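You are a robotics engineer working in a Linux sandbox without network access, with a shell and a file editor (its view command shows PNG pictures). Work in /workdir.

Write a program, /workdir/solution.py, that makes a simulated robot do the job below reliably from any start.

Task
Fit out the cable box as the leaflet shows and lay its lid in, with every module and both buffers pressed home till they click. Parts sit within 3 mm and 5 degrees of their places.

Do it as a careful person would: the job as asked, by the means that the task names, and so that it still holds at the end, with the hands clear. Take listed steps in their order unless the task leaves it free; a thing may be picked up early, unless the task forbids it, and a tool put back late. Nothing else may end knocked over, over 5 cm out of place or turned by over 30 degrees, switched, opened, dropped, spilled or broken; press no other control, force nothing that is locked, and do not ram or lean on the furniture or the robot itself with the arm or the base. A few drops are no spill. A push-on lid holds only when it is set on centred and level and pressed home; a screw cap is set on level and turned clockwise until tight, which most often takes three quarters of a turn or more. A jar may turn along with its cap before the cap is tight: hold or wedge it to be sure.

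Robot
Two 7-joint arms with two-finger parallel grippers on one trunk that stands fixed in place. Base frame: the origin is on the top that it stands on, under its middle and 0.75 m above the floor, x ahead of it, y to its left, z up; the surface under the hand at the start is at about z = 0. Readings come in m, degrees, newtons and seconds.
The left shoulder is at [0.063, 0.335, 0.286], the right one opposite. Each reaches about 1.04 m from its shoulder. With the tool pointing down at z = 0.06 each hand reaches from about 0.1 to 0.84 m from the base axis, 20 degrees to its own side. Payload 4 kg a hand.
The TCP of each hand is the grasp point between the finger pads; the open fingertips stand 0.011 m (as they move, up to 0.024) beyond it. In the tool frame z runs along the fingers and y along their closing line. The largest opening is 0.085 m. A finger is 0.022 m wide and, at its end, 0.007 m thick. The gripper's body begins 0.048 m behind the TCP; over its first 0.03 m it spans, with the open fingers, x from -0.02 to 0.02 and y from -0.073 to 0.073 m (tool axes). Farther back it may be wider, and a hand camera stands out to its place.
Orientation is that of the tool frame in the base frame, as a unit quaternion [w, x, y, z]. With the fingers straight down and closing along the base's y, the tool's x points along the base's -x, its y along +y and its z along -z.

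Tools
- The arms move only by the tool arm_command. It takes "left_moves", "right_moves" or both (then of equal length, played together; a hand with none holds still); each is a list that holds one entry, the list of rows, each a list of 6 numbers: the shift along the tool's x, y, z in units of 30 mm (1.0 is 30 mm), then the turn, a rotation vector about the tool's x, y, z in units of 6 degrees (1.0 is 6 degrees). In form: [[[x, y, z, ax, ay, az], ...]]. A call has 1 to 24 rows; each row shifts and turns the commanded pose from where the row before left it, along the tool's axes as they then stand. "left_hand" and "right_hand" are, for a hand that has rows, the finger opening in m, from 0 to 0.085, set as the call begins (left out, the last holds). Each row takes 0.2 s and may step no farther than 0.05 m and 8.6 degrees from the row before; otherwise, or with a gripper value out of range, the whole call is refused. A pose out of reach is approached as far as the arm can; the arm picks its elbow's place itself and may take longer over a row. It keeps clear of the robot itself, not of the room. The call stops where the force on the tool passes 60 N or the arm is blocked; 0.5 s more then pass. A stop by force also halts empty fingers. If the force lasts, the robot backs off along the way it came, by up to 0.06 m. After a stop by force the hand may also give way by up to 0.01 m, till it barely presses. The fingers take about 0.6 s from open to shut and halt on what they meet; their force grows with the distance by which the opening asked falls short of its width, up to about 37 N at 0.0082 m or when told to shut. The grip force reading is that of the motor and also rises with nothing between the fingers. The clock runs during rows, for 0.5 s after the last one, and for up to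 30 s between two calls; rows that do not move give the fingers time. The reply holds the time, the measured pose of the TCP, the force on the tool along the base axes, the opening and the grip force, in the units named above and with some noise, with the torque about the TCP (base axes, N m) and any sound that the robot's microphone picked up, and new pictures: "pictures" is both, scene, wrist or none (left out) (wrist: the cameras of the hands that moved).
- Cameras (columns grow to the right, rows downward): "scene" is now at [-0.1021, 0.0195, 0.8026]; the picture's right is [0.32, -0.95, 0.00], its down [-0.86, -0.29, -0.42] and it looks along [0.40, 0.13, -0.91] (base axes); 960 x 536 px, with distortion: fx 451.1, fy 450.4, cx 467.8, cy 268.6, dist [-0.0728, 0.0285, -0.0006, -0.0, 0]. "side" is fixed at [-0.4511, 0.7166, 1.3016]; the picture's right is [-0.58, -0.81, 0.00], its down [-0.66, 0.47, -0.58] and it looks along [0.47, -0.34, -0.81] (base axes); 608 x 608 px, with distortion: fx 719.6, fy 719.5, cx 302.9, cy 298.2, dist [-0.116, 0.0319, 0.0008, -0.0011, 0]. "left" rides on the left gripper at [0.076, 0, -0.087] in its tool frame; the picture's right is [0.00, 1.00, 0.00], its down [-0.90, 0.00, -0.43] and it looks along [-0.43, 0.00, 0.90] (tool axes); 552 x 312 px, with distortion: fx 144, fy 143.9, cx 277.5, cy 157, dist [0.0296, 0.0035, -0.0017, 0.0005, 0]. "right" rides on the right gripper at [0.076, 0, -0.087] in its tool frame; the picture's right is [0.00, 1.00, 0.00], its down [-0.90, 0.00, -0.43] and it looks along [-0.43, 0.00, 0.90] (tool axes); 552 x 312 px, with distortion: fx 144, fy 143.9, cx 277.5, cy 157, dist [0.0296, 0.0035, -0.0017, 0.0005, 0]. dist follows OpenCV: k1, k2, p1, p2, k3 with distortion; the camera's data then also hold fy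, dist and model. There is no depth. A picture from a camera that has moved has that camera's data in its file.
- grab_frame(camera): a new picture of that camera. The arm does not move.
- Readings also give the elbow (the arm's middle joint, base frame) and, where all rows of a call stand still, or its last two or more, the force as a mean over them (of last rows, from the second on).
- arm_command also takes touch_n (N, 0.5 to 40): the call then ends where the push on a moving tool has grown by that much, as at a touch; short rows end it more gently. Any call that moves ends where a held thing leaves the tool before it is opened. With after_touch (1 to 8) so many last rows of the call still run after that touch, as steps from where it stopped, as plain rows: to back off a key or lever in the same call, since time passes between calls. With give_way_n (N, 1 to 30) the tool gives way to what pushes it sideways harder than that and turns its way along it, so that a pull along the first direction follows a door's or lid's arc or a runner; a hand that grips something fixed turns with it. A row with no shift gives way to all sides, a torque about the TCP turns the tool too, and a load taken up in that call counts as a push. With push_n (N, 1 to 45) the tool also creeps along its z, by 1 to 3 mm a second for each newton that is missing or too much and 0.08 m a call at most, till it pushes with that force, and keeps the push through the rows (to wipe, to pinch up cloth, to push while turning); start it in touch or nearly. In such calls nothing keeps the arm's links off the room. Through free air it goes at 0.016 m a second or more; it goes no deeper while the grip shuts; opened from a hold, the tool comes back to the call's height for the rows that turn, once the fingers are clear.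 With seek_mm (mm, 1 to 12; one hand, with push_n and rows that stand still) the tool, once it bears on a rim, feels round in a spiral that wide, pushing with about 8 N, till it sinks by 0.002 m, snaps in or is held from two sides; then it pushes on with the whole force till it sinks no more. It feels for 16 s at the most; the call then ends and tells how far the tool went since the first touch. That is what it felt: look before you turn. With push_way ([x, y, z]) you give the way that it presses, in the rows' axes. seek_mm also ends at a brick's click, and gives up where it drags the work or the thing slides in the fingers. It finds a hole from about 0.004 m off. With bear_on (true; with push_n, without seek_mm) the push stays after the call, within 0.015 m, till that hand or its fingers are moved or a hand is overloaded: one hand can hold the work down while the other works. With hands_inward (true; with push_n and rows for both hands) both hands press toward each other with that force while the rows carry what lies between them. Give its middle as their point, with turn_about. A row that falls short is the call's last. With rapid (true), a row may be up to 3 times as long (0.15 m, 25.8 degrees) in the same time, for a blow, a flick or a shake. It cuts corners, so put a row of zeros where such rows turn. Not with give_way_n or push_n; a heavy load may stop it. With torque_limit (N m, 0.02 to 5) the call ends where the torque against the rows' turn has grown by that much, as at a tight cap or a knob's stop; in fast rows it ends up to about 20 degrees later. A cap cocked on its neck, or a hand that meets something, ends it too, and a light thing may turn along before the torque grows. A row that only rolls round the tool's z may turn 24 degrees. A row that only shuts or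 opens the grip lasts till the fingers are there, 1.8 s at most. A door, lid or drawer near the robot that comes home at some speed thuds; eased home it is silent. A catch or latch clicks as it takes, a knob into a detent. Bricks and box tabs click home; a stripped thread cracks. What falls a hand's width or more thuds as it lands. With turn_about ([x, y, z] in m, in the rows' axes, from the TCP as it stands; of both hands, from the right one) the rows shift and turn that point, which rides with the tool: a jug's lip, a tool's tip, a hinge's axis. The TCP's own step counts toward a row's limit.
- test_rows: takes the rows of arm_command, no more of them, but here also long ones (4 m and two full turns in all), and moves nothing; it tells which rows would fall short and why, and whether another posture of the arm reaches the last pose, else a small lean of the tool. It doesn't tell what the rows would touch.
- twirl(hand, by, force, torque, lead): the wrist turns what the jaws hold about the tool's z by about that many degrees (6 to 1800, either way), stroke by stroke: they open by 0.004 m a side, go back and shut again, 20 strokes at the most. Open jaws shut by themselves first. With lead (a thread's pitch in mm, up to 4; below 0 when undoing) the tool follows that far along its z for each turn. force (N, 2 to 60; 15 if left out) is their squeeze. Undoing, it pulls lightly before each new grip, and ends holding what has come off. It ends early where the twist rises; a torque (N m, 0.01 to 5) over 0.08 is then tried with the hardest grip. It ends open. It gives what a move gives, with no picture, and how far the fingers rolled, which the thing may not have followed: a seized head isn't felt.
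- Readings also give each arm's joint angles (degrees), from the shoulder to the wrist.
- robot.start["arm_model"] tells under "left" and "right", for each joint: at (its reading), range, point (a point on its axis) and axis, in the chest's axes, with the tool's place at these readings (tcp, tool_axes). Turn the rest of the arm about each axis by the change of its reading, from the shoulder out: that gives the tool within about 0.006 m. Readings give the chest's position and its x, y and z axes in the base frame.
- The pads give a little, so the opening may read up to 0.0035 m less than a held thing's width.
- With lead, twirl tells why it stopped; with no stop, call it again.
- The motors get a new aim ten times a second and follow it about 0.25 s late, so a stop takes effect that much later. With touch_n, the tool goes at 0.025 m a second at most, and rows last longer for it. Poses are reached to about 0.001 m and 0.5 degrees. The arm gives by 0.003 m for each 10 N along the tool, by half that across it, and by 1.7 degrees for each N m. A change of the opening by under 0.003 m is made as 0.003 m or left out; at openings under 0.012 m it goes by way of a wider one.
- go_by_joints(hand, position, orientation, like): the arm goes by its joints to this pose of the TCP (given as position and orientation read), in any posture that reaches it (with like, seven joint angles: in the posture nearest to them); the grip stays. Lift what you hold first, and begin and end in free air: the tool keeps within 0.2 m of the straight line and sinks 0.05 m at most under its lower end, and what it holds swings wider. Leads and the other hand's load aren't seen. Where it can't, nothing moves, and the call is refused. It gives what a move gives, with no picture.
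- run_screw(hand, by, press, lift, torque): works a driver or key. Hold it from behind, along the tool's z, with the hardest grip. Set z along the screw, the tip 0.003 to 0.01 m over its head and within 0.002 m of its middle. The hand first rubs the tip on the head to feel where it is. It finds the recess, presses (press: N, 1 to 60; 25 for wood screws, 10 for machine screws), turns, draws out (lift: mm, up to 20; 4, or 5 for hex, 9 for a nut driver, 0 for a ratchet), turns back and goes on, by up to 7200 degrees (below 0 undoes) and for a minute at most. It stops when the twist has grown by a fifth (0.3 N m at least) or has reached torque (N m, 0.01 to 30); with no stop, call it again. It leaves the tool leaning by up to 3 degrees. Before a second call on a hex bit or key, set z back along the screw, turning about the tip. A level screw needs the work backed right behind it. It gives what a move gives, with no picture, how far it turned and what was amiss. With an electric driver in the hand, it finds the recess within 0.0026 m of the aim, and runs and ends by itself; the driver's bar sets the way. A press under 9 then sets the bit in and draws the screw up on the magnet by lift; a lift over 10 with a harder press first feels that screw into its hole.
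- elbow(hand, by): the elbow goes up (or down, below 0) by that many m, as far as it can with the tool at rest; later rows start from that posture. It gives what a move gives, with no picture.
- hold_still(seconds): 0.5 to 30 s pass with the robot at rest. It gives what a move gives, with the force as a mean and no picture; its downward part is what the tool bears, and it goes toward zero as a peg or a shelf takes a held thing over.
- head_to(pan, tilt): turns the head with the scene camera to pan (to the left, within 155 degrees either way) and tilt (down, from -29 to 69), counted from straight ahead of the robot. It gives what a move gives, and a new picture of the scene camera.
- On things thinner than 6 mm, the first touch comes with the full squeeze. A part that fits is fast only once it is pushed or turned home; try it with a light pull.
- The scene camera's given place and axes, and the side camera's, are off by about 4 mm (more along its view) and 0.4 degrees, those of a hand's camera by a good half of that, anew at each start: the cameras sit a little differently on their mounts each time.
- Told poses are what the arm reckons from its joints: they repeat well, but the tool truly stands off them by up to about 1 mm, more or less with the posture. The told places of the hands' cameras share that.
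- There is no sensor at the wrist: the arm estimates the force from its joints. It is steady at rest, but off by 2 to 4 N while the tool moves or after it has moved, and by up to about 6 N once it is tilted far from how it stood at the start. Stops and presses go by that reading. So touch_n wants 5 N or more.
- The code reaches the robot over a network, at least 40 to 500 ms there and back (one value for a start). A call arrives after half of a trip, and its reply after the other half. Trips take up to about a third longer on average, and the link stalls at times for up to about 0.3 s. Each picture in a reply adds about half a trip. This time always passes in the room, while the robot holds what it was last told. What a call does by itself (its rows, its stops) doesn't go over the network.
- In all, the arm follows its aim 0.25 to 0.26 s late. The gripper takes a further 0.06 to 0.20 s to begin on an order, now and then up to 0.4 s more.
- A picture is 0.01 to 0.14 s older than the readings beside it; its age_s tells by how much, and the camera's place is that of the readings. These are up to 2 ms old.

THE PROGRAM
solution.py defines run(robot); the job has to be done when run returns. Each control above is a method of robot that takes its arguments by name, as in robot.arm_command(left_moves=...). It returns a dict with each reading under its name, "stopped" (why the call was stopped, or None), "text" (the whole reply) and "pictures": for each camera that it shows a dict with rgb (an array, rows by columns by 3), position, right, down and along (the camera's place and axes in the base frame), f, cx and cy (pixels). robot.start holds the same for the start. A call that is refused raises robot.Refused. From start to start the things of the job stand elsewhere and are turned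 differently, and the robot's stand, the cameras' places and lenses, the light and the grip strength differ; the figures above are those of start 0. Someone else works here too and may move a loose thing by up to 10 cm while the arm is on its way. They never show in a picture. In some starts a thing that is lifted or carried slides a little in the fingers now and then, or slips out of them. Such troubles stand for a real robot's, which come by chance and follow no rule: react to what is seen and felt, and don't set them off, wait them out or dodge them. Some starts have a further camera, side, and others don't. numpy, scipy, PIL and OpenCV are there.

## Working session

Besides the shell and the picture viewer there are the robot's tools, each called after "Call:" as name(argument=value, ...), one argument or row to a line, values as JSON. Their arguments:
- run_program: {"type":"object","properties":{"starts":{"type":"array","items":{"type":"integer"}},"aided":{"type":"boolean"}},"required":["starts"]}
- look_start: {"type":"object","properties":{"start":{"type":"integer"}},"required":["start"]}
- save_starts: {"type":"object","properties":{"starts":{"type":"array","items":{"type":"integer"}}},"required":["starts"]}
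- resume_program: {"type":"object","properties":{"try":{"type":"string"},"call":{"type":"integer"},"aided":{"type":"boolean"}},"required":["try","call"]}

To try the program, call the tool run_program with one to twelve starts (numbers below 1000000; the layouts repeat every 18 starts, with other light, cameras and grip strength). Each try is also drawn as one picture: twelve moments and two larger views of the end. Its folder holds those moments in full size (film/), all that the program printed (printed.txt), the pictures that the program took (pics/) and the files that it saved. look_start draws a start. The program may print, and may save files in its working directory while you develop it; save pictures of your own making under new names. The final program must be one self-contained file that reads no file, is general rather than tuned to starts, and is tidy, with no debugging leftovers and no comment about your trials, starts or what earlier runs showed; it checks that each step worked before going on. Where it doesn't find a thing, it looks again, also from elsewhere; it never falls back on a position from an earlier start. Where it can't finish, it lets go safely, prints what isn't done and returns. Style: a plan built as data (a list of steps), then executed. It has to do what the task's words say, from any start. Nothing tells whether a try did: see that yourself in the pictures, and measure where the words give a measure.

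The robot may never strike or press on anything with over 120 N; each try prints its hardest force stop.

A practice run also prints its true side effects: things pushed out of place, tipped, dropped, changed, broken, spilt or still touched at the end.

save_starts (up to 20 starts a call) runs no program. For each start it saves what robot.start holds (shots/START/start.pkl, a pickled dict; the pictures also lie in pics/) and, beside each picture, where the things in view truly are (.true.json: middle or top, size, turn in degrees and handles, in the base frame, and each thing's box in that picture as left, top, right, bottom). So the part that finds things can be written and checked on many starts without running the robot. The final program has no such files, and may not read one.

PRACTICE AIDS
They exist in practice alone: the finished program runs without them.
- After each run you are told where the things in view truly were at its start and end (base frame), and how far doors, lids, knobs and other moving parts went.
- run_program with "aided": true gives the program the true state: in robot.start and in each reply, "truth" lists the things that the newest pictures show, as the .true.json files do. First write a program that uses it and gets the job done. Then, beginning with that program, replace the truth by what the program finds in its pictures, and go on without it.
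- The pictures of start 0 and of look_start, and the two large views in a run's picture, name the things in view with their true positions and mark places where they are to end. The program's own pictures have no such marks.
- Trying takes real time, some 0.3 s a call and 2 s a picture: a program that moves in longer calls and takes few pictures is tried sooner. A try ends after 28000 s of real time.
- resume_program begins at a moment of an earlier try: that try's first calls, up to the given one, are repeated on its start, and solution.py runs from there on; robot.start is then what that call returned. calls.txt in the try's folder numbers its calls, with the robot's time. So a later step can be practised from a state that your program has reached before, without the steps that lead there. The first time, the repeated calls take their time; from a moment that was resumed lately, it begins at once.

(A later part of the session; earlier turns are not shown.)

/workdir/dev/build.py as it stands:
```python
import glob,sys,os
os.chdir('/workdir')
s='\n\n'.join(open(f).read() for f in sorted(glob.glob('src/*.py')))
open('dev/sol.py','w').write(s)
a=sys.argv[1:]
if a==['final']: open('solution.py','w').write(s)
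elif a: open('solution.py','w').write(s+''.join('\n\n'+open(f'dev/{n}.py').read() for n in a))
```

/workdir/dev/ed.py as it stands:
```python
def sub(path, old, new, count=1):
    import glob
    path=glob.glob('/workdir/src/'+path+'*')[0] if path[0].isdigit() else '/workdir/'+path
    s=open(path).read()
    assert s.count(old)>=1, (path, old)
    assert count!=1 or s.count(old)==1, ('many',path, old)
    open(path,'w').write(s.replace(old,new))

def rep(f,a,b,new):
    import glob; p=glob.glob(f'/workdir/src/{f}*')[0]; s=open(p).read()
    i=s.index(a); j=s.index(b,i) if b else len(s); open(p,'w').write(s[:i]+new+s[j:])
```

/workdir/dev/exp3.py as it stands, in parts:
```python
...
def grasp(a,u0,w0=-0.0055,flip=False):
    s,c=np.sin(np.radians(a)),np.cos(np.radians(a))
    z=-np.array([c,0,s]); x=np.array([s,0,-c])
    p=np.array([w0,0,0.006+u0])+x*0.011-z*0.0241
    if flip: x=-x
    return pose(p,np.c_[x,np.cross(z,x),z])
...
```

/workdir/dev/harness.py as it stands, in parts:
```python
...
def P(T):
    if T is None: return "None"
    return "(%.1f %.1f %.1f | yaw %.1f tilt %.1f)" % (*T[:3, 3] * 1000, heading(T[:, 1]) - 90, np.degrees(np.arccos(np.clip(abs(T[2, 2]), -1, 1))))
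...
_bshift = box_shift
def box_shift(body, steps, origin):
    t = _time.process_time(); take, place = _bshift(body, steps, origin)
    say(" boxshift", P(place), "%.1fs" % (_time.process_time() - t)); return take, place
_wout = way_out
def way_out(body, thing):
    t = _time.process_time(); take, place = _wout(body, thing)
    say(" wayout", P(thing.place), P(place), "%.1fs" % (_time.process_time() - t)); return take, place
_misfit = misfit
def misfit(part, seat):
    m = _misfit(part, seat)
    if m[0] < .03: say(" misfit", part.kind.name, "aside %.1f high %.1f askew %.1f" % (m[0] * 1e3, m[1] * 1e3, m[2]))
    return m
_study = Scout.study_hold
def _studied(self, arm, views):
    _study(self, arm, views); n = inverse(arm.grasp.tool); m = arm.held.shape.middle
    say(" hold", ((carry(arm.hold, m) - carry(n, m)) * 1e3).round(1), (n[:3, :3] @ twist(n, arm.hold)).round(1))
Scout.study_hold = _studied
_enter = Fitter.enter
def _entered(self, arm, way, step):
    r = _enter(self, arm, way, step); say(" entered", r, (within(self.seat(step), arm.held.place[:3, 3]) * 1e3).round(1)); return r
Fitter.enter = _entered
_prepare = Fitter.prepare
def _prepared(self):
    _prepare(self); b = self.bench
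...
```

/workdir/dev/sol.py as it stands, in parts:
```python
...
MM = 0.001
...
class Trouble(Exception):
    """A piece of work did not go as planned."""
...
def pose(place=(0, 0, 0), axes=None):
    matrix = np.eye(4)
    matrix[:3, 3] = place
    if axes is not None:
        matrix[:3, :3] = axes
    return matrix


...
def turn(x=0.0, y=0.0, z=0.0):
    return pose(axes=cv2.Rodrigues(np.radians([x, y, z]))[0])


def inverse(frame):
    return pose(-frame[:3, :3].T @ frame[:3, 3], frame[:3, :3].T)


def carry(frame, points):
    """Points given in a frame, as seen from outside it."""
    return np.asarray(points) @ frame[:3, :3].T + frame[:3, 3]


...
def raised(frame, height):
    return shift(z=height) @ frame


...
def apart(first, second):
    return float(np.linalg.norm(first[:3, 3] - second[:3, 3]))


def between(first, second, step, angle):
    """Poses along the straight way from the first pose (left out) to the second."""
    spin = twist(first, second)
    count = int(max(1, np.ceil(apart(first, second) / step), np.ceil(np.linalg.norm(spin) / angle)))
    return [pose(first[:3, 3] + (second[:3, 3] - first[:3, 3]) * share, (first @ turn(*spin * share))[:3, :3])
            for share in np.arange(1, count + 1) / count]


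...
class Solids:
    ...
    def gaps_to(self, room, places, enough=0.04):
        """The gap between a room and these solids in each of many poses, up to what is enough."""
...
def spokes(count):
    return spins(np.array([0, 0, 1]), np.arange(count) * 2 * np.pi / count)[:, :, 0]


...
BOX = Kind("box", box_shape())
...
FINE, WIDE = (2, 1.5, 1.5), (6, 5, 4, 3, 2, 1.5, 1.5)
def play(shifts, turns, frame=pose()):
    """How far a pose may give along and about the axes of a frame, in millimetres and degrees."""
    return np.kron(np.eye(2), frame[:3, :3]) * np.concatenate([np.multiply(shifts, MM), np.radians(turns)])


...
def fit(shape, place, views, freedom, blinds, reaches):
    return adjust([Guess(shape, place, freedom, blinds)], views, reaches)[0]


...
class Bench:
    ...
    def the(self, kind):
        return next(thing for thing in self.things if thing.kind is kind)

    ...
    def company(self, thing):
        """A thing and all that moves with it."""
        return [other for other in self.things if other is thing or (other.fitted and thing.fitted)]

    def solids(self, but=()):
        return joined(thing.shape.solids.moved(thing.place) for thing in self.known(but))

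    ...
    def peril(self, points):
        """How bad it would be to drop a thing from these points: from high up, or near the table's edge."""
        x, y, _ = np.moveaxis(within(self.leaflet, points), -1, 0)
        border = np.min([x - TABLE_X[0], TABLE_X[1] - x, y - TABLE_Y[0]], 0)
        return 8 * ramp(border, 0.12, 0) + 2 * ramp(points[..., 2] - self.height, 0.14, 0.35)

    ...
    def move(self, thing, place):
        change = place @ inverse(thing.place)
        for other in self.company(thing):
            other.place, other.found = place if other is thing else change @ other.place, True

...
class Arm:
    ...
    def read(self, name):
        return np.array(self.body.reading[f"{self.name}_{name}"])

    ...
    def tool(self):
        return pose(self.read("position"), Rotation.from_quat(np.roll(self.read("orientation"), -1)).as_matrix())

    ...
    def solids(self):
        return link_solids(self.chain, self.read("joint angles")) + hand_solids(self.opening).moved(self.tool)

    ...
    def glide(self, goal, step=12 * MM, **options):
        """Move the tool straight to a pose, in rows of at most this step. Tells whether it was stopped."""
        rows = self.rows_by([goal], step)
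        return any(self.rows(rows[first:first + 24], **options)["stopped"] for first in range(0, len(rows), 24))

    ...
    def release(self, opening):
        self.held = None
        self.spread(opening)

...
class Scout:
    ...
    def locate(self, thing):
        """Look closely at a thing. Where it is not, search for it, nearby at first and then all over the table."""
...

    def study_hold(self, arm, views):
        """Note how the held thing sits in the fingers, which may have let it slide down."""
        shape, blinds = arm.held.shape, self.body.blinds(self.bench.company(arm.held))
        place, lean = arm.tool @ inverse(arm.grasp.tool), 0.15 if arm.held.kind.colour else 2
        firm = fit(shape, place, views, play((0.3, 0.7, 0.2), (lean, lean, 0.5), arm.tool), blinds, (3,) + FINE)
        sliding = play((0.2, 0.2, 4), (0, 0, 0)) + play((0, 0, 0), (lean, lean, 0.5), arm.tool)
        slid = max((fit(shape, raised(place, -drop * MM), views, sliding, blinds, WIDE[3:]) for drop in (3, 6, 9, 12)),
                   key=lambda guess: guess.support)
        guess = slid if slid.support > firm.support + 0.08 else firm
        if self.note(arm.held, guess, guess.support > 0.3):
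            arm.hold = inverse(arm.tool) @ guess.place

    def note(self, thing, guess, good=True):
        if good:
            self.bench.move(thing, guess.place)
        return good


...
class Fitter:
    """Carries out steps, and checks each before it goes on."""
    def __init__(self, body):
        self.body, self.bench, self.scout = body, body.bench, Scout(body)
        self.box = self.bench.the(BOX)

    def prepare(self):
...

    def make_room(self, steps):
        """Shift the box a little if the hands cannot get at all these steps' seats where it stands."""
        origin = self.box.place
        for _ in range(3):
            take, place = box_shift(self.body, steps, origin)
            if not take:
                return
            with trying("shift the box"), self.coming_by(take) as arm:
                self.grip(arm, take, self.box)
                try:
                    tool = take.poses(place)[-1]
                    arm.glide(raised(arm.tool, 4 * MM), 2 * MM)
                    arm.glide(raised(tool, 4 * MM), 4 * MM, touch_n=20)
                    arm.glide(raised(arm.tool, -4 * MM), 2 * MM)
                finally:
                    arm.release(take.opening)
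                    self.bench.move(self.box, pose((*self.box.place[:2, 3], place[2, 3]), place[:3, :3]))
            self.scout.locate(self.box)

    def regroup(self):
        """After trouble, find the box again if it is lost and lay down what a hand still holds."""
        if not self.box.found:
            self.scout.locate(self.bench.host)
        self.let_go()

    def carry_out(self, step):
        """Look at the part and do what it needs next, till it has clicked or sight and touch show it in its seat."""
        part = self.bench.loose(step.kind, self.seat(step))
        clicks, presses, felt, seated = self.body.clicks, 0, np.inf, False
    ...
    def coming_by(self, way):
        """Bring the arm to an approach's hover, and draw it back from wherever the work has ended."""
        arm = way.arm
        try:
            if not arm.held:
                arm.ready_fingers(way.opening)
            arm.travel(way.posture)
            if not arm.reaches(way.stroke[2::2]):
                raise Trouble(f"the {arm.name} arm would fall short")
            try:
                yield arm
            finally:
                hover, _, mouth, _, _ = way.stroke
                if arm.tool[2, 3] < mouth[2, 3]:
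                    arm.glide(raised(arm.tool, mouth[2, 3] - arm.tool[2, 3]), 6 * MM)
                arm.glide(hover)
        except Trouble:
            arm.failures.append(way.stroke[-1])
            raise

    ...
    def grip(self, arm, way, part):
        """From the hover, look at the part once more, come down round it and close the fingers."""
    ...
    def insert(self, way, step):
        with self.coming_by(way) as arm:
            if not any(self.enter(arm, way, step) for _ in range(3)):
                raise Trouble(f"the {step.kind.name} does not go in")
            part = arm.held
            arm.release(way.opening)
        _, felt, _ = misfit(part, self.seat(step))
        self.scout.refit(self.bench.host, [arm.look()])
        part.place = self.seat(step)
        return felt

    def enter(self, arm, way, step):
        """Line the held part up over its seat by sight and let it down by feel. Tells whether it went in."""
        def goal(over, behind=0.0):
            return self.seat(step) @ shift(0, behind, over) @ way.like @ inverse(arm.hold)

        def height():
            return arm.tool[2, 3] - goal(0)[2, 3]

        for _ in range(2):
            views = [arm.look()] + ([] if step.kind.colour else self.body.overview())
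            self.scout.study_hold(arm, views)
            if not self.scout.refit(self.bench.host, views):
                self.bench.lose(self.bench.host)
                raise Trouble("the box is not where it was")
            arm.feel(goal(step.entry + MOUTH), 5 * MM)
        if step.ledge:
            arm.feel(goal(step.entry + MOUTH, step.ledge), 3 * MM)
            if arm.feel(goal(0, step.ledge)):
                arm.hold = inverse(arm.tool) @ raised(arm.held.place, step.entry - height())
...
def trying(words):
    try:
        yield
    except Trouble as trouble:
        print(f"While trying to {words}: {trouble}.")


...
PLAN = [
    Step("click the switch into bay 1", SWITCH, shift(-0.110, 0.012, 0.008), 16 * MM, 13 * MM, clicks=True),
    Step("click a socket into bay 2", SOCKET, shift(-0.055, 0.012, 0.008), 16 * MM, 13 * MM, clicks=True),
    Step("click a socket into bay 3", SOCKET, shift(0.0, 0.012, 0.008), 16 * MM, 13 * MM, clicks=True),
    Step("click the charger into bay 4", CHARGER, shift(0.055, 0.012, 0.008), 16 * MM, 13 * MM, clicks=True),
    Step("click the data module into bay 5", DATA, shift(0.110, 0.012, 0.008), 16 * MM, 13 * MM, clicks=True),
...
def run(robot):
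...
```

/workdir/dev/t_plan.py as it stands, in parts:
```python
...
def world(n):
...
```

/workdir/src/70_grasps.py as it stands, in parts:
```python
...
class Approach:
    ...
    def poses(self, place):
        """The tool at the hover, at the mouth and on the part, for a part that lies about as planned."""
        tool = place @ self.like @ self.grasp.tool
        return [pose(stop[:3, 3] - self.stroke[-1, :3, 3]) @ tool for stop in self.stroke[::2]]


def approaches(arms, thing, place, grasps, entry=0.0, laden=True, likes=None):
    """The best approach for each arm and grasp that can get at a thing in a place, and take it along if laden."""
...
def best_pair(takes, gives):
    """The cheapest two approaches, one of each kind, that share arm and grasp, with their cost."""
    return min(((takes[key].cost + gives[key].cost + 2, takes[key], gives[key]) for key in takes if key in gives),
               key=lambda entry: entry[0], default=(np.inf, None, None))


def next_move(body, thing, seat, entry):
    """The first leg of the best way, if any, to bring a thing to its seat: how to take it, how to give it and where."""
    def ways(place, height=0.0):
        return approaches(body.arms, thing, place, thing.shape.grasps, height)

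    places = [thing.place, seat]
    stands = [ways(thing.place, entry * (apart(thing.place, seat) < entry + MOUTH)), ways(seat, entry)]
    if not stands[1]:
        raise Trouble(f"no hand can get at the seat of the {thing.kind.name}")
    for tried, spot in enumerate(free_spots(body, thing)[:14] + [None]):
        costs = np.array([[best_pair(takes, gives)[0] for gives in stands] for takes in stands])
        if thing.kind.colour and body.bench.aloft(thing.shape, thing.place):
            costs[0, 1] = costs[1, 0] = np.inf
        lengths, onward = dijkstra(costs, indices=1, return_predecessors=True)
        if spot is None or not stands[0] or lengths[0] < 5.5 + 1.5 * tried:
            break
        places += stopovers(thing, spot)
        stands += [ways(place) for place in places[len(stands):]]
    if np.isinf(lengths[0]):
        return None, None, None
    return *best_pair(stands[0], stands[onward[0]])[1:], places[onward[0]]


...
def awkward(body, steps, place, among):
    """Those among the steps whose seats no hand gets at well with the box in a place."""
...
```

```bash
cd /workdir/dev && python - <<'E'
from ed import sub, rep
rep('64','    def study_hold(','    def note(','''    def study_hold(self, arm, views, swivel):
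        """Note how the held thing sits in the fingers, which may have let it slide down and swivel by so much."""
        shape, blinds = arm.held.shape, self.body.blinds(self.bench.company(arm.held))
        hold, lean = inverse(arm.grasp.tool), 0.15 if arm.held.kind.colour else 2
        firm = fit(shape, arm.tool @ hold, views, play((0.3, 0.7, 0.2), (lean, lean, 0.5), arm.tool), blinds, (3,) + FINE)
        sliding = play((0.2, 0.2, 4), (0, 0, 0)) + play((0, 0, 0), (lean, lean + swivel, 0.5), arm.tool)
        slid = max((fit(shape, raised(arm.tool @ turn(y=angle) @ hold, -drop * MM), views, sliding, blinds, WIDE[3:])
                    for drop in (3, 6, 9, 12) for angle in {-swivel, 0, swivel}), key=lambda guess: guess.support)
        guess = slid if slid.support > firm.support + 0.08 else firm
        if self.note(arm.held, guess, guess.support > 0.3):
            arm.hold = inverse(arm.tool) @ guess.place

''')
sub('75','any(self.enter(arm, way, step) for _ in range(3))','any(self.enter(arm, way, step, swivel) for swivel in (0, 5, 2))')
sub('75','def enter(self, arm, way, step):','def enter(self, arm, way, step, swivel):')
sub('75','self.scout.study_hold(arm, views)','self.scout.study_hold(arm, views, swivel)')
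sub('75','''                raise Trouble(f"the {arm.name} arm would fall short")''','''                arm.failures += [way.stroke[-1]] * 3
                raise Trouble(f"the {arm.name} arm would fall short")''')
rep('75','    def make_room(','    def regroup(','''    def make_room(self, steps):
        """Shift the open box a little if the hands cannot get at all these steps' seats where it stands."""
        origin = self.box.place
        if self.bench.host is not self.box or apart(origin, self.approved) < 2.5 * MM:
            return
        for _ in range(3):
            take, place = box_shift(self.body, steps, origin)
            if not take:
                break
            with trying("shift the box"):
                self.drag_box(take, place)
            self.scout.locate(self.box)
        self.approved = self.box.place

    def drag_box(self, way, place):
        with self.coming_by(way) as arm:
            self.grip(arm, way, self.box)
            try:
                arm.glide(raised(arm.tool, 3 * MM))
                for _ in range(2):
                    goal = way.poses(place)[-1]
                    arm.glide(raised(goal, arm.tool[2, 3] - goal[2, 3]), 3 * MM, touch_n=40)
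                arm.glide(raised(arm.tool, -3 * MM))
            finally:
                arm.release(way.opening)
                self.bench.move(self.box, pose((*self.box.place[:2, 3], place[2, 3]), place[:3, :3]))

''')
sub('75','''        self.box = self.bench.the(BOX)
''','''        self.box, self.approved = self.bench.the(BOX), pose()
''')
rep('70','def box_shift(','    return None, None\n','''def box_shift(body, steps, origin):
    """How to take the box and where near its origin to shift it, if the hands then get at the seats better."""
    bench, box = body.bench, body.bench.the(BOX)
    start, room = box.place, body.blinds(bench.company(box))

    def ways(place):
        return approaches(body.arms, box, place, box.shape.grasps, 30 * MM, laden=False)

    def round_about(place, among):
        return [step for spoke in spokes(4) for step in awkward(body, steps, place @ pose(spoke * 4 * MM), among)]

    worst = round_about(start, steps)
    places = np.array([origin @ pose(spoke * length) @ turn(z=yaw)
                       for yaw in (0, 12, -12, 24, -24) for length in (0.025, 0.04) for spoke in spokes(12)])
    ways_there = np.array([between(start, place, apart(start, place) / 3.5, 90) for place in places])
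    clear = ((box.shape.solids.gaps_to(room, ways_there) > np.array([1, 2, 4, 12]) * MM).all(1)
             & [bench.peril(carry(place, box.shape.corners)).max() < 8 for place in places])
    fair = (place for place in places[clear] if worst and not awkward(body, steps, place, worst))
    for place in sorted(itertools.islice(fair, 8), key=lambda place: len(round_about(place, worst))):
        cost, take, _ = best_pair(ways(start), ways(place))
        if np.isfinite(cost) and not awkward(body, steps, place, steps):
            return take, place
''')
s=open('harness.py').read()
s=s.replace("def _studied(self, arm, views):\n    _study(self, arm, views)","def _studied(self, arm, views, sw):\n    _study(self, arm, views, sw)")
s=s.replace("def _entered(self, arm, way, step):\n    r = _enter(self, arm, way, step)","def _entered(self, arm, way, step, sw):\n    r = _enter(self, arm, way, step, sw)")
open('harness.py','w').write(s)
E
tail -32 ../src/70_grasps.py | head -8; tail -5 ../src/70_grasps.py; cat t_plan.py; python build.py
```

```text
        for step in steps:
            part, seat = bench.loose(step.kind, place @ step.seat), place @ step.seat
            if step in among and all(way.cost > 3.2 for way in
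                                     approaches(body.arms, part, seat, part.shape.grasps, step.entry).values()):
                found.append(step)
            part.place, part.found, part.fitted = seat, True, True
    return found

    for place in sorted(itertools.islice(fair, 8), key=lambda place: len(round_about(place, worst))):
        cost, take, _ = best_pair(ways(start), ways(place))
        if np.isfinite(cost) and not awkward(body, steps, place, steps):
            return take, place
    return None, None
from t_buf import *; import sys,time
NM={'cable box':BOX,'cord grommet':GROMMET,'flap frame':FRAME,'flap lid':LID,'switch module':SWITCH,'socket module':SOCKET,'charger module':CHARGER,'data module':DATA,'lid buffer':BUFFER,'buffer holder':HOLDER}
def world(n):
    if n>100: b,body=stock(n); s=Scout(body); s.views=load(f"start{n}",b.mounts,18)[4:]; s.calibrate()
    else:
        T=truth(n); T+=[dict(name='lid buffer',centre=[x,y,0],yaw=a,tilt=90) for x,y,a in {4:[(.065,-.05,157)]}.get(n,[])][:2-sum(x['name']=='lid buffer' for x in T)]; b=Bench([NM[x['name']] for x in T if x['name'] in NM]); b.leaflet=LP[n]; b.height=T[0]['foot_top_z'][0]
        for t,x in zip(b.things,[x for x in T if x['name'] in NM]):
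            t.found=True; t.place=pose((*x['centre'][:2],b.height))@turn(z=x['yaw'])@t.shape.rests[-1 if x['tilt']>150 else 0]
        body=Body(Fake(n),b)
        for x in T:
            if 'leaflet' in x['name']: b.leaflet=pose((*x['centre'][:2],b.height))@turn(z=x['yaw'])
    for t,(x,y,a) in zip([t for t in b.things if t.kind is BUFFER and not t.found],{**B,130:[(65,-50,157),(-74,-52,80)]}.get(n,[])[::-1]):
        t.found=True; t.place=pose((x/1e3,y/1e3,b.height))@turn(z=a or 0)@t.shape.rests[0]
    for a in body.arms: a.park()
    return b,body
tilt=lambda w:np.degrees(np.arccos(np.clip(-w.stroke[-1][2,2],-1,1)))
if __name__=='__main__':
  for n in map(int,sys.argv[1:]):
    b,body=world(n); f=Fitter(body); o=[]; t0=time.time()
    shifted=False
    for k,step in enumerate(PLAN):
        if k in (0,5,7) and not shifted:
            take,place=box_shift(body,PLAN[k:])
            if take: o.append('SHIFT%d '%k+P(inverse(f.box.place)@place)); b.move(f.box,place); shifted=True
            elif k==7: o+=['AWK%d'%PLAN.index(s) for s in awkward(body,PLAN[k:],f.box.place,PLAN)]
        parts=[t for t in b.things if t.kind is step.kind and not t.fitted]
        if not parts: continue
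        seat=f.seat(step); part=min(parts,key=lambda t:apart(t.place,seat)); s=step.kind.name[:2]
        try:
            for _ in range(4):
                take,give,place=next_move(body,part,seat,step.entry)
                if not take: take,place=way_out(body,part); s+=' SHOVE%.1f %s'%(take.cost,((place-part.place)[:2,3]*1e3).round()); part.place=place; continue
                a=take.arm; a.held,a.hold=part,inverse(take.grasp.tool); body.reading={**body.reading,a.name+'_grip_width':take.grasp.width}
                try:
                    r=a.clearance().route(take.posture,give.posture,b.peril,2); pts=a.chain.forward(np.vstack([np.linspace(p,q,9) for p,q in zip(r,r[1:])]))[0][:,:3,3]; x,y,_=within(b.leaflet,pts).T; bo=np.min([x+.6,.6-x,y+.7])*1e3
                    if bo<50 or pts[:,2].max()>.24: s+=' [z%.0f b%.0f]'%(pts[:,2].max()*1e3,bo)
                finally: a.held=None
                part.place=place
                s+=' %s%.1f/%.1f'%(take.arm.name[0].upper(),take.cost,give.cost)+('@%.0f'%tilt(give) if place is seat and tilt(give)>1 else '')
                if place is seat: break
        except Trouble as e: s+=' FAIL(%s)'%str(e)[:28]
        part.place=seat; part.fitted=True; o+=[s]*(step.kind is BUFFER or 'FAIL' in s or '[' in s)
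    print(n,'%.0fs'%(time.time()-t0),' | '.join(o),flush=True)
```

```bash
cd /workdir/dev && python - <<'E'
from ed import sub, rep
rep('70','    fair = (place for','    return None, None\n','''    fair = itertools.islice((place for place in places[clear] if worst and not awkward(body, steps, place, worst)), 8)
    for count, place in sorted(((len(round_about(place, worst)), place) for place in fair), key=lambda entry: entry[0]):
        cost, take, _ = best_pair(ways(start), ways(place))
        if count < len(worst) and np.isfinite(cost) and not awkward(body, steps, place, steps):
            return take, place
''')
s=open('t_plan.py').read()
s=s.replace("""        if k in (0,5,7) and not shifted:
            take,place=box_shift(body,PLAN[k:])
            if take: o.append('SHIFT%d '%k+P(inverse(f.box.place)@place)); b.move(f.box,place); shifted=True
            elif k==7: o+=['AWK%d'%PLAN.index(s) for s in awkward(body,PLAN[k:],f.box.place,PLAN)]
""","""        org=f.box.place
        for _ in range(3*(k==0)):
            take,place=box_shift(body,PLAN,org)
            if take: o.append('SHIFT '+P(inverse(org)@place)+' %.0fs'%(time.time()-t0)); b.move(f.box,place)
            else: o+=['AWK%d'%PLAN.index(s) for sp in spokes(4) for s in awkward(body,PLAN,f.box.place@pose(sp*4*MM),PLAN)]; break
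""")
open('t_plan.py','w').write(s)
E
python build.py; (OMP_NUM_THREADS=1 python t_plan.py 0 2 3 4 5 6 7 > /tmp/a.txt 2>&1 &) ; OMP_NUM_THREADS=1 python t_plan.py 9 11 12 14 15 17 2>&1 | cut -c1-260; sleep 20; cut -c1-260 /tmp/a.txt
```

```text
Traceback (most recent call last):
  File "/workdir/dev/t_plan.py", line 24, in <module>
    take,place=box_shift(body,PLAN,org)
               ~~~~~~~~~^^^^^^^^^^^^^^^
  File "/workdir/dev/sol.py", line 1879, in box_shift
    ways_there = np.array([between(start, place, apart(start, place) / 3.5, 90) for place in places])
                           ~~~~~~~^^^^^^^^^^^^^^^^^^^^^^^^^^^^^^^^^^^^^^^^^^^^^
  File "/workdir/dev/sol.py", line 75, in between
    count = int(max(1, np.ceil(apart(first, second) / step), np.ceil(np.linalg.norm(spin) / angle)))
                               ~~~~~~~~~~~~~~~~~~~~~^~~~~~
ZeroDivisionError: float division by zero
0 70s bu R2.1/2.2 L2.3/1.6@30 | bu [z237 b-165] R3.7/1.4@30
```

```bash
cd /workdir/dev && pkill -f t_plan.py; python - <<'E'
from ed import sub, rep
rep('70','    ways_there = np.array([between','    fair = ','''    clear = [bench.peril(carry(place, box.shape.corners)).max() < 8 and box.shape.solids.gaps_to(room, place) > 12 * MM
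             and box.shape.solids.gaps_to(room, np.array(between(start, place, 10 * MM, 6))).min() > 2 * MM for place in places]
''')
E
python build.py; (OMP_NUM_THREADS=1 python t_plan.py 3 2 4 5 6 7 > /tmp/a.txt 2>&1 &) ; OMP_NUM_THREADS=1 python t_plan.py 9 11 12 14 15 17 2>&1 | cut -c1-260; sleep 20; cut -c1-260 /tmp/a.txt
```

```text
9 199s SHIFT (-25.0 0.0 0.0 | yaw 0.0 tilt 0.0) 52s | SHIFT (-0.0 -25.0 0.0 | yaw 0.0 tilt 0.0) 91s | bu R1.4/1.3 R2.2/2.0@30 | bu L2.9/2.7 R0.1/0.1 R2.2/1.6@30
11 78s bu L1.4/1.3 R2.6/1.5@30 | bu R1.3/1.4 R2.6/1.5@30
12 60s bu L1.9/2.2 L2.6/2.2@30 | bu R4.3/1.8@30
14 52s bu L4.0/2.8@30 | bu L0.4/0.3 R2.2/1.6@30
15 80s gr [z190 b46] L3.1/2.5@60 | bu L0.2/0.1 R2.7/1.5@30 | bu L2.7/1.2 R2.7/1.5@30
17 90s bu SHOVE1.1 [-43.  12.] L4.1/2.4 R2.7/1.5@30 | bu L0.5/0.1 R2.7/1.5@30
Still running in the background as job /tmp/bash_jobs.1000/04ff84cf5f94 (pid 7637).
```

```bash
sleep 15; cut -c1-260 /tmp/a.txt; ps aux --sort=-%cpu | head -5 | cut -c1-160; cd /workdir/dev; cat > t_prof.py <<'E'
from t_plan import *
import cProfile,pstats
b,body=world(11); f=Fitter(body)
cProfile.run('box_shift(body,PLAN,f.box.place)','/tmp/p'); pstats.Stats('/tmp/p').sort_stats('cumtime').print_stats(14)
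E
OMP_NUM_THREADS=1 python t_prof.py | tail -20 | cut -c1-130; cat ../src/20_solids.py
```

```text
3 97s SHIFT (25.0 0.0 0.0 | yaw 0.0 tilt 0.0) 32s | bu R3.8/1.5@30 | bu R2.5/1.5@30
2 72s bu L1.7/1.3 R2.2/1.5@30 | bu L2.7/0.1 R2.7/1.5@30
4 79s gr [z172 b46] R0.3/1.2@15 | bu R2.1/1.6 R2.2/1.7@30 | bu L3.0/1.7 R2.9/1.9@30
5 70s bu L1.3/1.3 R2.6/1.5@30 | bu L0.2/0.1 R2.6/1.5@30
6 71s bu R4.9/1.5@30 | bu L2.2/2.3 R2.1/1.5@30
7 80s bu R2.9/2.1 R2.7/1.5@30 | bu L0.8/0.2 R2.7/1.5@30
USER       PID %CPU %MEM    VSZ   RSS TTY      STAT START   TIME COMMAND
root      5786  0.4  0.0      0     0 ?        I    07:21   0:32 [kdamond.0]
root         1  0.3  0.3  66000 14156 ?        S<Ll 02:25   1:33 /process_api --firecracker-init --addr 0.0.0.0:2024 --max-ws-buffer-size 32768 --block-local-co
643        449  0.0  0.0   7672  1128 ?        Sl   02:25   0:04 line_io_tools/binary_backend --uid 1000 --gid 1000 --startup-timeout 60 --env {"AWS_CA_BUNDLE":
   Ordered by: cumulative time
   List reduced from 220 to 14 due to restriction <14>

   ncalls  tottime  percall  cumtime  percall filename:lineno(function)
        1    0.000    0.000   17.462   17.462 {built-in method builtins.exec}
        1    0.000    0.000   17.462   17.462 <string>:1(<module>)
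        1    0.002    0.002   17.462   17.462 /workdir/dev/sol.py:1865(box_shift)
        1    0.000    0.000   17.143   17.143 /workdir/dev/sol.py:1873(round_about)
        4    0.009    0.002   17.143    4.286 /workdir/dev/sol.py:1851(awkward)
       44    0.171    0.004   17.131    0.389 /workdir/dev/sol.py:1731(approaches)
     9766    0.329    0.000   16.919    0.002 /workdir/dev/sol.py:1744(weighed)
      759    2.065    0.003    8.605    0.011 /workdir/dev/sol.py:170(gaps_to)
      120    0.092    0.001    7.709    0.064 /workdir/dev/sol.py:794(postures)
    23375    5.573    0.000    6.685    0.000 /workdir/dev/sol.py:125(gaps)
     1085    0.455    0.000    4.507    0.004 /workdir/dev/sol.py:718(solve)
     6630    1.275    0.000    4.153    0.001 /workdir/dev/sol.py:704(forward)
     1085    0.021    0.000    3.057    0.003 /workdir/dev/sol.py:784(of_links)
   410707    2.942    0.000    2.942    0.000 {method 'reduce' of 'numpy.ufunc' objects}


# ---------------------------------------------------------------- solids

CORNERS = np.array(list(itertools.product((-1, 1), repeat=3)))


class Solids:
    """A union of boxes, each given as (pose, half sizes, radius by which it is grown and rounded)."""

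    def __init__(self, parts=()):
        self.parts = list(parts)

    def __add__(self, other):
        return Solids(self.parts + other.parts)

    def moved(self, frame):
        return Solids((frame @ place, half, radius) for place, half, radius in self.parts)

    def paired(self, axis):
        """These solids together with their mirror image along an axis."""
        flip = np.diag(np.where(np.arange(4) == "xyz".index(axis), -1.0, 1.0))
        return self + Solids((flip @ place @ flip, half, radius) for place, half, radius in self.parts)

    def gaps(self, points):
        """The distance of each point from the surface, below zero inside."""
        flat = np.reshape(points, (-1, 3)).T
        nearest = np.full(flat.shape[1], np.inf)
        for place, half, radius in self.parts:
            over = np.abs(place[:3, :3].T @ (flat - place[:3, 3:])) - half[:, None]
            gap = np.sqrt((np.maximum(over, 0) ** 2).sum(0)) + np.minimum(over.max(0), 0) - radius
            nearest = np.minimum(nearest, gap)
        return nearest.reshape(np.shape(points)[:-1])

    def reach(self, eye, rays):
        """How far each ray from the eye runs before it enters a solid, in lengths of the ray."""
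        flat = np.reshape(rays, (-1, 3)).T
        nearest = np.full(flat.shape[1], np.inf)
        for place, half, radius in self.parts:
            pace = 1 / (place[:3, :3].T @ flat + 1e-12)
            middle, span = -within(place, eye)[:, None] * pace, (half + radius)[:, None] * np.abs(pace)
            enter, leave = (middle - span).max(0), (middle + span).min(0)
            nearest = np.where((enter > 0) & (enter < leave), np.minimum(nearest, enter), nearest)
        return nearest.reshape(np.shape(rays)[:-1])

    def hide(self, eye, points, depth=0.3 * MM):
        rays = points - eye
        return (1 - self.reach(eye, rays)) * np.linalg.norm(rays, axis=-1) > depth

    def corners(self):
        return np.vstack([carry(place, CORNERS * half) for place, half, _ in self.parts])

    @cached_property
    def balls(self):
        """Balls that fill the solids, as rows of x, y, z and radius."""
        rows = []
        for place, half, radius in self.parts:
            core = half.min()
            spacing = max(1.6 * core + radius, half.max() / 6, 8 * MM)
            steps = [np.linspace(-end, end, 1 + int(np.ceil(2 * end / spacing))) for end in half - core]
            rows += [(*carry(place, centre), core + radius) for centre in itertools.product(*steps)]
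            if not radius:
                rows += [(*corner, 0.0) for corner in carry(place, CORNERS * half)]
        return np.array(rows)

    def bottoms(self, places):
        """The height of the lowest point of these solids in each of many poses."""
        return (places[..., 2, :3] @ self.balls[:, :3].T - self.balls[:, 3]).min(-1) + places[..., 2, 3]

    def gaps_to(self, room, places, enough=0.04):
        """The gap between a room and these solids in each of many poses, up to what is enough."""
        flat = places.reshape(-1, 4, 4)
        centres = self.balls[:, :3] @ flat[:, :3, :3].transpose(0, 2, 1) + flat[:, None, :3, 3]
        lows, highs = (centres - self.balls[:, 3:]).min(1), (centres + self.balls[:, 3:]).max(1)
        nearest = np.full(len(flat), enough)
        for part in room.parts:
            place, half, radius = part
            span = np.abs(place[:3, :3]) @ half + radius
            near = np.maximum(lows - place[:3, 3] - span, place[:3, 3] - span - highs).max(1) < nearest
            if near.any():
                gaps = Solids([part]).gaps(centres[near]) - self.balls[:, 3]
                nearest[near] = np.minimum(nearest[near], gaps.min(1))
        return nearest.reshape(places.shape[:-2])


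def extent(*sides):
    """Rows of the low and the high ends of sides in millimetres; a single number n stands for -n to n."""
    return np.array([(-side, side) if np.isscalar(side) else side for side in sides]).T * MM


def block(x, y, z, radius=0):
    low, high = extent(x, y, z)
    return Solids([(pose((low + high) / 2), (high - low) / 2 - radius * MM, radius * MM)])


def rod(start, end, radius):
    way = np.subtract(end, start)
    slope = np.degrees(np.arctan2(np.hypot(*way[:2]), way[2]))
    place = pose(np.add(start, end) / 2) @ turn(z=heading(way)) @ turn(y=slope)
    return Solids([(place, np.array([0, 0, np.linalg.norm(way) / 2]), radius)])


def drum(radius, z):
    slat = block(radius * np.cos(np.pi / 8), radius * np.sin(np.pi / 8), z)
    return joined(slat.moved(turn(z=angle)) for angle in (0, 45, 90, 135))


def joined(solids):
    return sum(solids, Solids())
```

```bash
cd /workdir/dev && python - <<'E'
from ed import sub, rep
sub('75','''            if not take:
                break
            with trying("shift the box"):
                self.drag_box(take, place)
            self.scout.locate(self.box)
''','''            if take:
                with trying("shift the box"):
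                    self.drag_box(take, place)
                self.scout.locate(self.box)
            if not take or apart(self.box.place, place) < 3 * MM:
                break
''')
sub('80','''        fitter.make_room(steps)
        while steps:
''','''        while steps:
            fitter.make_room(steps)
''')
E
cd .. && python dev/build.py harness
```

```text
(no output)
```

Call:
run_program(
  starts=[63,57,54,55,56,58],
)

```text
start 63: the program ran to its end; ended at 1378 s after 534 calls; force stops 0; side effects: none; picture: runs/025_start63/film.png
truly, at the start (base frame, m): cable box middle [0.152, 0.065, 0.022], turned 97.0 degrees; cord grommet middle [-0.005, 0.098, 0.008], turned 108.0 degrees; cord grommet middle [0.131, 0.448, 0.008], turned -9.0 degrees; flap frame middle [0.44, 0.269, 0.004], turned -87.0 degrees; flap lid middle [0.447, -0.102, 0.002], turned -70.0 degrees; switch module middle [0.325, -0.339, 0.009], turned 138.0 degrees; socket module middle [0.479, -0.328, 0.009], turned 72.0 degrees; socket module middle [0.224, -0.199, 0.009], turned -177.0 degrees; charger module middle [0.143, -0.244, 0.009], turned 62.0 degrees; data module middle [0.288, -0.101, 0.009], turned 146.0 degrees; lid buffer middle [0.164, 0.31, -0.001], turned -163.0 degrees; lid buffer middle [0.285, 0.375, 0.001], turned 51.0 degrees; cable box leaflet middle [0.647, 0.086, 0.125], turned -86.0 degrees; buffer holder middle [0.253, 0.365, -0.001], turned -58.0 degrees
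truly, at the end (base frame, m): cable box middle [0.154, 0.039, 0.022], turned 97.0 degrees; flap frame middle [0.154, 0.039, 0.047], turned 97.0 degrees; flap lid middle [0.144, 0.038, 0.063], turned -83.0 degrees; data module middle [0.129, 0.147, 0.018], turned -83.0 degrees
Done: slide a grommet into the left notch.
Done: slide a grommet into the right notch.
While trying to click a buffer into the right hole: the buffer is not where it was.
Done: lay the lid into the frame.

start 57: the program ran to its end; ended at 1707 s after 654 calls; force stops 2, the hardest at 72 N; side effects: none; picture: runs/025_start57/film.png
truly, at the start (base frame, m): cable box middle [0.203, -0.135, 0.02], turned -46.0 degrees; cord grommet middle [0.065, -0.226, 0.006], turned -147.0 degrees; cord grommet middle [0.01, -0.113, 0.006], turned -96.0 degrees; flap frame middle [0.223, 0.108, 0.002], turned -54.0 degrees; flap lid middle [0.437, -0.167, 0.0], turned -50.0 degrees; switch module middle [0.409, -0.421, 0.007], turned 176.0 degrees; socket module middle [0.338, -0.322, 0.007], turned -164.0 degrees; socket module middle [0.217, -0.474, 0.007], turned 23.0 degrees; charger module middle [0.135, -0.264, 0.007], turned -134.0 degrees; data module middle [0.189, -0.352, 0.007], turned -54.0 degrees; lid buffer middle [-0.027, 0.129, -0.003], turned 168.0 degrees; lid buffer middle [-0.057, 0.201, -0.003], turned -157.0 degrees; cable box leaflet middle [0.479, 0.105, 0.123], turned -50.0 degrees
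truly, at the end (base frame, m): cable box middle [0.217, -0.149, 0.02], turned -49.0 degrees; cord grommet middle [0.322, -0.268, 0.034], turned -48.0 degrees; flap frame middle [0.218, -0.15, 0.045], turned -49.0 degrees; flap lid middle [0.226, -0.143, 0.061], turned -49.0 degrees; lid buffer middle [0.105, -0.075, 0.043], turned 15.0 degrees; lid buffer middle [0.277, -0.27, 0.043], turned 76.0 degrees
While trying to shift the box: the box is not where it was.
Done: slide a grommet into the left notch.
Done: slide a grommet into the right notch.
Done: lay the lid into the frame.

start 54: the program ran to its end; ended at 1378 s after 655 calls; force stops 0; side effects: none; picture: runs/025_start54/film.png
truly, at the start (base frame, m): cable box middle [0.196, 0.121, 0.029], turned -90.0 degrees; cord grommet middle [0.369, 0.63, 0.015], turned 25.0 degrees; cord grommet middle [-0.009, 0.312, 0.015], turned 19.0 degrees; flap frame middle [0.349, 0.359, 0.011], turned -89.0 degrees; flap lid middle [0.366, -0.049, 0.009], turned -89.0 degrees; switch module middle [0.166, -0.104, 0.016], turned 101.0 degrees; socket module middle [0.267, -0.087, 0.016], turned -129.0 degrees; socket module middle [0.189, -0.295, 0.016], turned 66.0 degrees; charger module middle [0.144, -0.212, 0.016], turned -127.0 degrees; data module middle [0.048, 0.156, 0.016], turned 176.0 degrees; lid buffer middle [0.183, 0.325, 0.006], turned 153.0 degrees; lid buffer middle [0.102, 0.149, 0.006], turned -175.0 degrees; cable box leaflet middle [0.544, 0.168, 0.132], turned -87.0 degrees; buffer holder middle [0.222, 0.426, 0.006], turned -89.0 degrees
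truly, at the end (base frame, m): cable box middle [0.199, 0.12, 0.029], turned -90.0 degrees; cord grommet middle [0.198, -0.038, 0.043], turned -91.0 degrees; flap frame middle [0.199, 0.121, 0.054], turned -90.0 degrees; flap lid middle [0.209, 0.132, 0.072], turned -90.0 degrees; switch module middle [0.212, 0.23, 0.025], turned 90.0 degrees; socket module middle [0.211, 0.175, 0.024], turned -91.0 degrees; charger module middle [0.21, 0.065, 0.024], turned 89.0 degrees; data module middle [0.21, 0.01, 0.025], turned 89.0 degrees; lid buffer middle [0.163, -0.009, 0.052], turned 29.0 degrees
Done: slide a grommet into the left notch.
Done: slide a grommet into the right notch.
Done: lay the lid into the frame.

start 55: the program ran to its end; ended at 1345 s after 606 calls; force stops 0; side effects: none; picture: runs/025_start55/film.png
truly, at the start (base frame, m): 
truly, at the end (base frame, m): cable box middle [0.231, -0.221, 0.025], turned -94.0 degrees; cord grommet middle [0.22, -0.379, 0.039], turned -94.0 degrees; cord grommet middle [0.243, -0.063, 0.039], turned 86.0 degrees; flap frame middle [0.231, -0.221, 0.05], turned -94.0 degrees; flap lid middle [0.241, -0.222, 0.066], turned 86.0 degrees; data module middle [0.235, -0.332, 0.021], turned -95.0 degrees; lid buffer middle [0.186, -0.348, 0.048], turned 12.0 degrees
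Done: slide a grommet into the left notch.
Done: slide a grommet into the right notch.
Done: lay the lid into the frame.

start 56: the program ran to its end; ended at 1160 s after 551 calls; force stops 0; side effects: none; picture: runs/025_start56/film.png
truly, at the start (base frame, m): cable box middle [0.322, -0.23, 0.029], turned -40.0 degrees; cord grommet middle [0.157, -0.33, 0.015], turned -23.0 degrees; cord grommet middle [0.246, -0.357, 0.015], turned 135.0 degrees; flap frame middle [0.289, 0.04, 0.011], turned -42.0 degrees; flap lid middle [0.589, -0.169, 0.009], turned -37.0 degrees; switch module middle [0.497, -0.516, 0.016], turned -103.0 degrees; socket module middle [0.67, -0.397, 0.016], turned 11.0 degrees; socket module middle [0.515, -0.368, 0.016], turned 87.0 degrees; charger module middle [0.584, -0.438, 0.016], turned -152.0 degrees; data module middle [0.347, -0.471, 0.016], turned -63.0 degrees; lid buffer middle [0.145, -0.253, 0.006], turned 79.0 degrees; lid buffer middle [-0.026, -0.104, 0.006], turned 83.0 degrees; cable box leaflet middle [0.552, 0.087, 0.132], turned -40.0 degrees
truly, at the end (base frame, m): cable box middle [0.322, -0.23, 0.029], turned -40.0 degrees; cord grommet middle [0.443, -0.331, 0.043], turned 141.0 degrees; flap frame middle [0.321, -0.23, 0.054], turned -40.0 degrees; flap lid middle [0.327, -0.222, 0.07], turned -40.0 degrees; switch module middle [0.244, -0.151, 0.025], turned -39.0 degrees; socket module middle [0.329, -0.221, 0.025], turned -40.0 degrees; socket module middle [0.287, -0.186, 0.025], turned 141.0 degrees; charger module middle [0.372, -0.256, 0.025], turned 140.0 degrees; lid buffer middle [0.198, -0.174, 0.052], turned 118.0 degrees; lid buffer middle [0.399, -0.34, 0.052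], turned 162.0 degrees
While trying to slide a grommet into the left notch: the left arm would fall short.
Done: slide a grommet into the left notch.
Done: slide a grommet into the right notch.
Done: lay the lid into the frame.

start 58: the program ran to its end; ended at 1320 s after 509 calls; force stops 2, the hardest at 60 N; side effects: none; picture: runs/025_start58/film.png
truly, at the start (base frame, m): cable box middle [0.214, -0.392, 0.02], turned -134.0 degrees; cord grommet middle [-0.123, 0.013, 0.006], turned 178.0 degrees; cord grommet middle [-0.249, -0.048, 0.006], turned 90.0 degrees; flap frame middle [0.222, 0.044, 0.002], turned -49.0 degrees; flap lid middle [0.488, -0.227, 0.0], turned -50.0 degrees; switch module middle [0.421, -0.387, 0.008], turned 90.0 degrees; socket module middle [0.571, -0.589, 0.008], turned -47.0 degrees; socket module middle [0.432, -0.526, 0.008], turned -153.0 degrees; charger module middle [0.138, -0.192, 0.008], turned 28.0 degrees; data module middle [0.498, -0.464, 0.008], turned -40.0 degrees; lid buffer middle [-0.074, -0.051, -0.002], turned 80.0 degrees; cable box leaflet middle [0.493, 0.044, 0.124], turned -49.0 degrees
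truly, at the end (base frame, m): cable box middle [0.217, -0.397, 0.02], turned -135.0 degrees; cord grommet middle [0.328, -0.285, 0.034], turned 45.0 degrees; cord grommet middle [-0.231, 0.052, -0.003], turned -56.0 degrees; flap frame middle [0.222, 0.044, 0.002], turned -49.0 degrees; flap lid middle [0.488, -0.227, 0.0], turned -50.0 degrees; switch module middle [0.302, -0.327, 0.017], turned -134.0 degrees; socket module middle [0.226, -0.406, 0.017], turned -134.0 degrees; socket module middle [0.264, -0.367, 0.016], turned -134.0 degrees; charger module middle [0.187, -0.445, 0.017], turned 45.0 degrees; data module middle [0.148, -0.485, 0.017], turned -135.0 degrees; lid buffer middle [-0.074, -0.051, -0.002], turned 80.0 degrees; buffer holder middle [0.101, 0.021, -0.003], turned -50.0 degrees
Done: slide a grommet into the left notch.
While trying to slide a grommet into the right notch: the grommet slipped out of the fingers.
While trying to slide a grommet into the right notch: the grommet slipped out of the fingers.
While trying to slide a grommet into the right notch: the grommet slipped out of the fingers.
While trying to slide a grommet into the right notch: the fingers did not close on the grommet as they should.
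While trying to slide a grommet into the right notch: the grommet slipped out of the fingers.
DEV CAP
```

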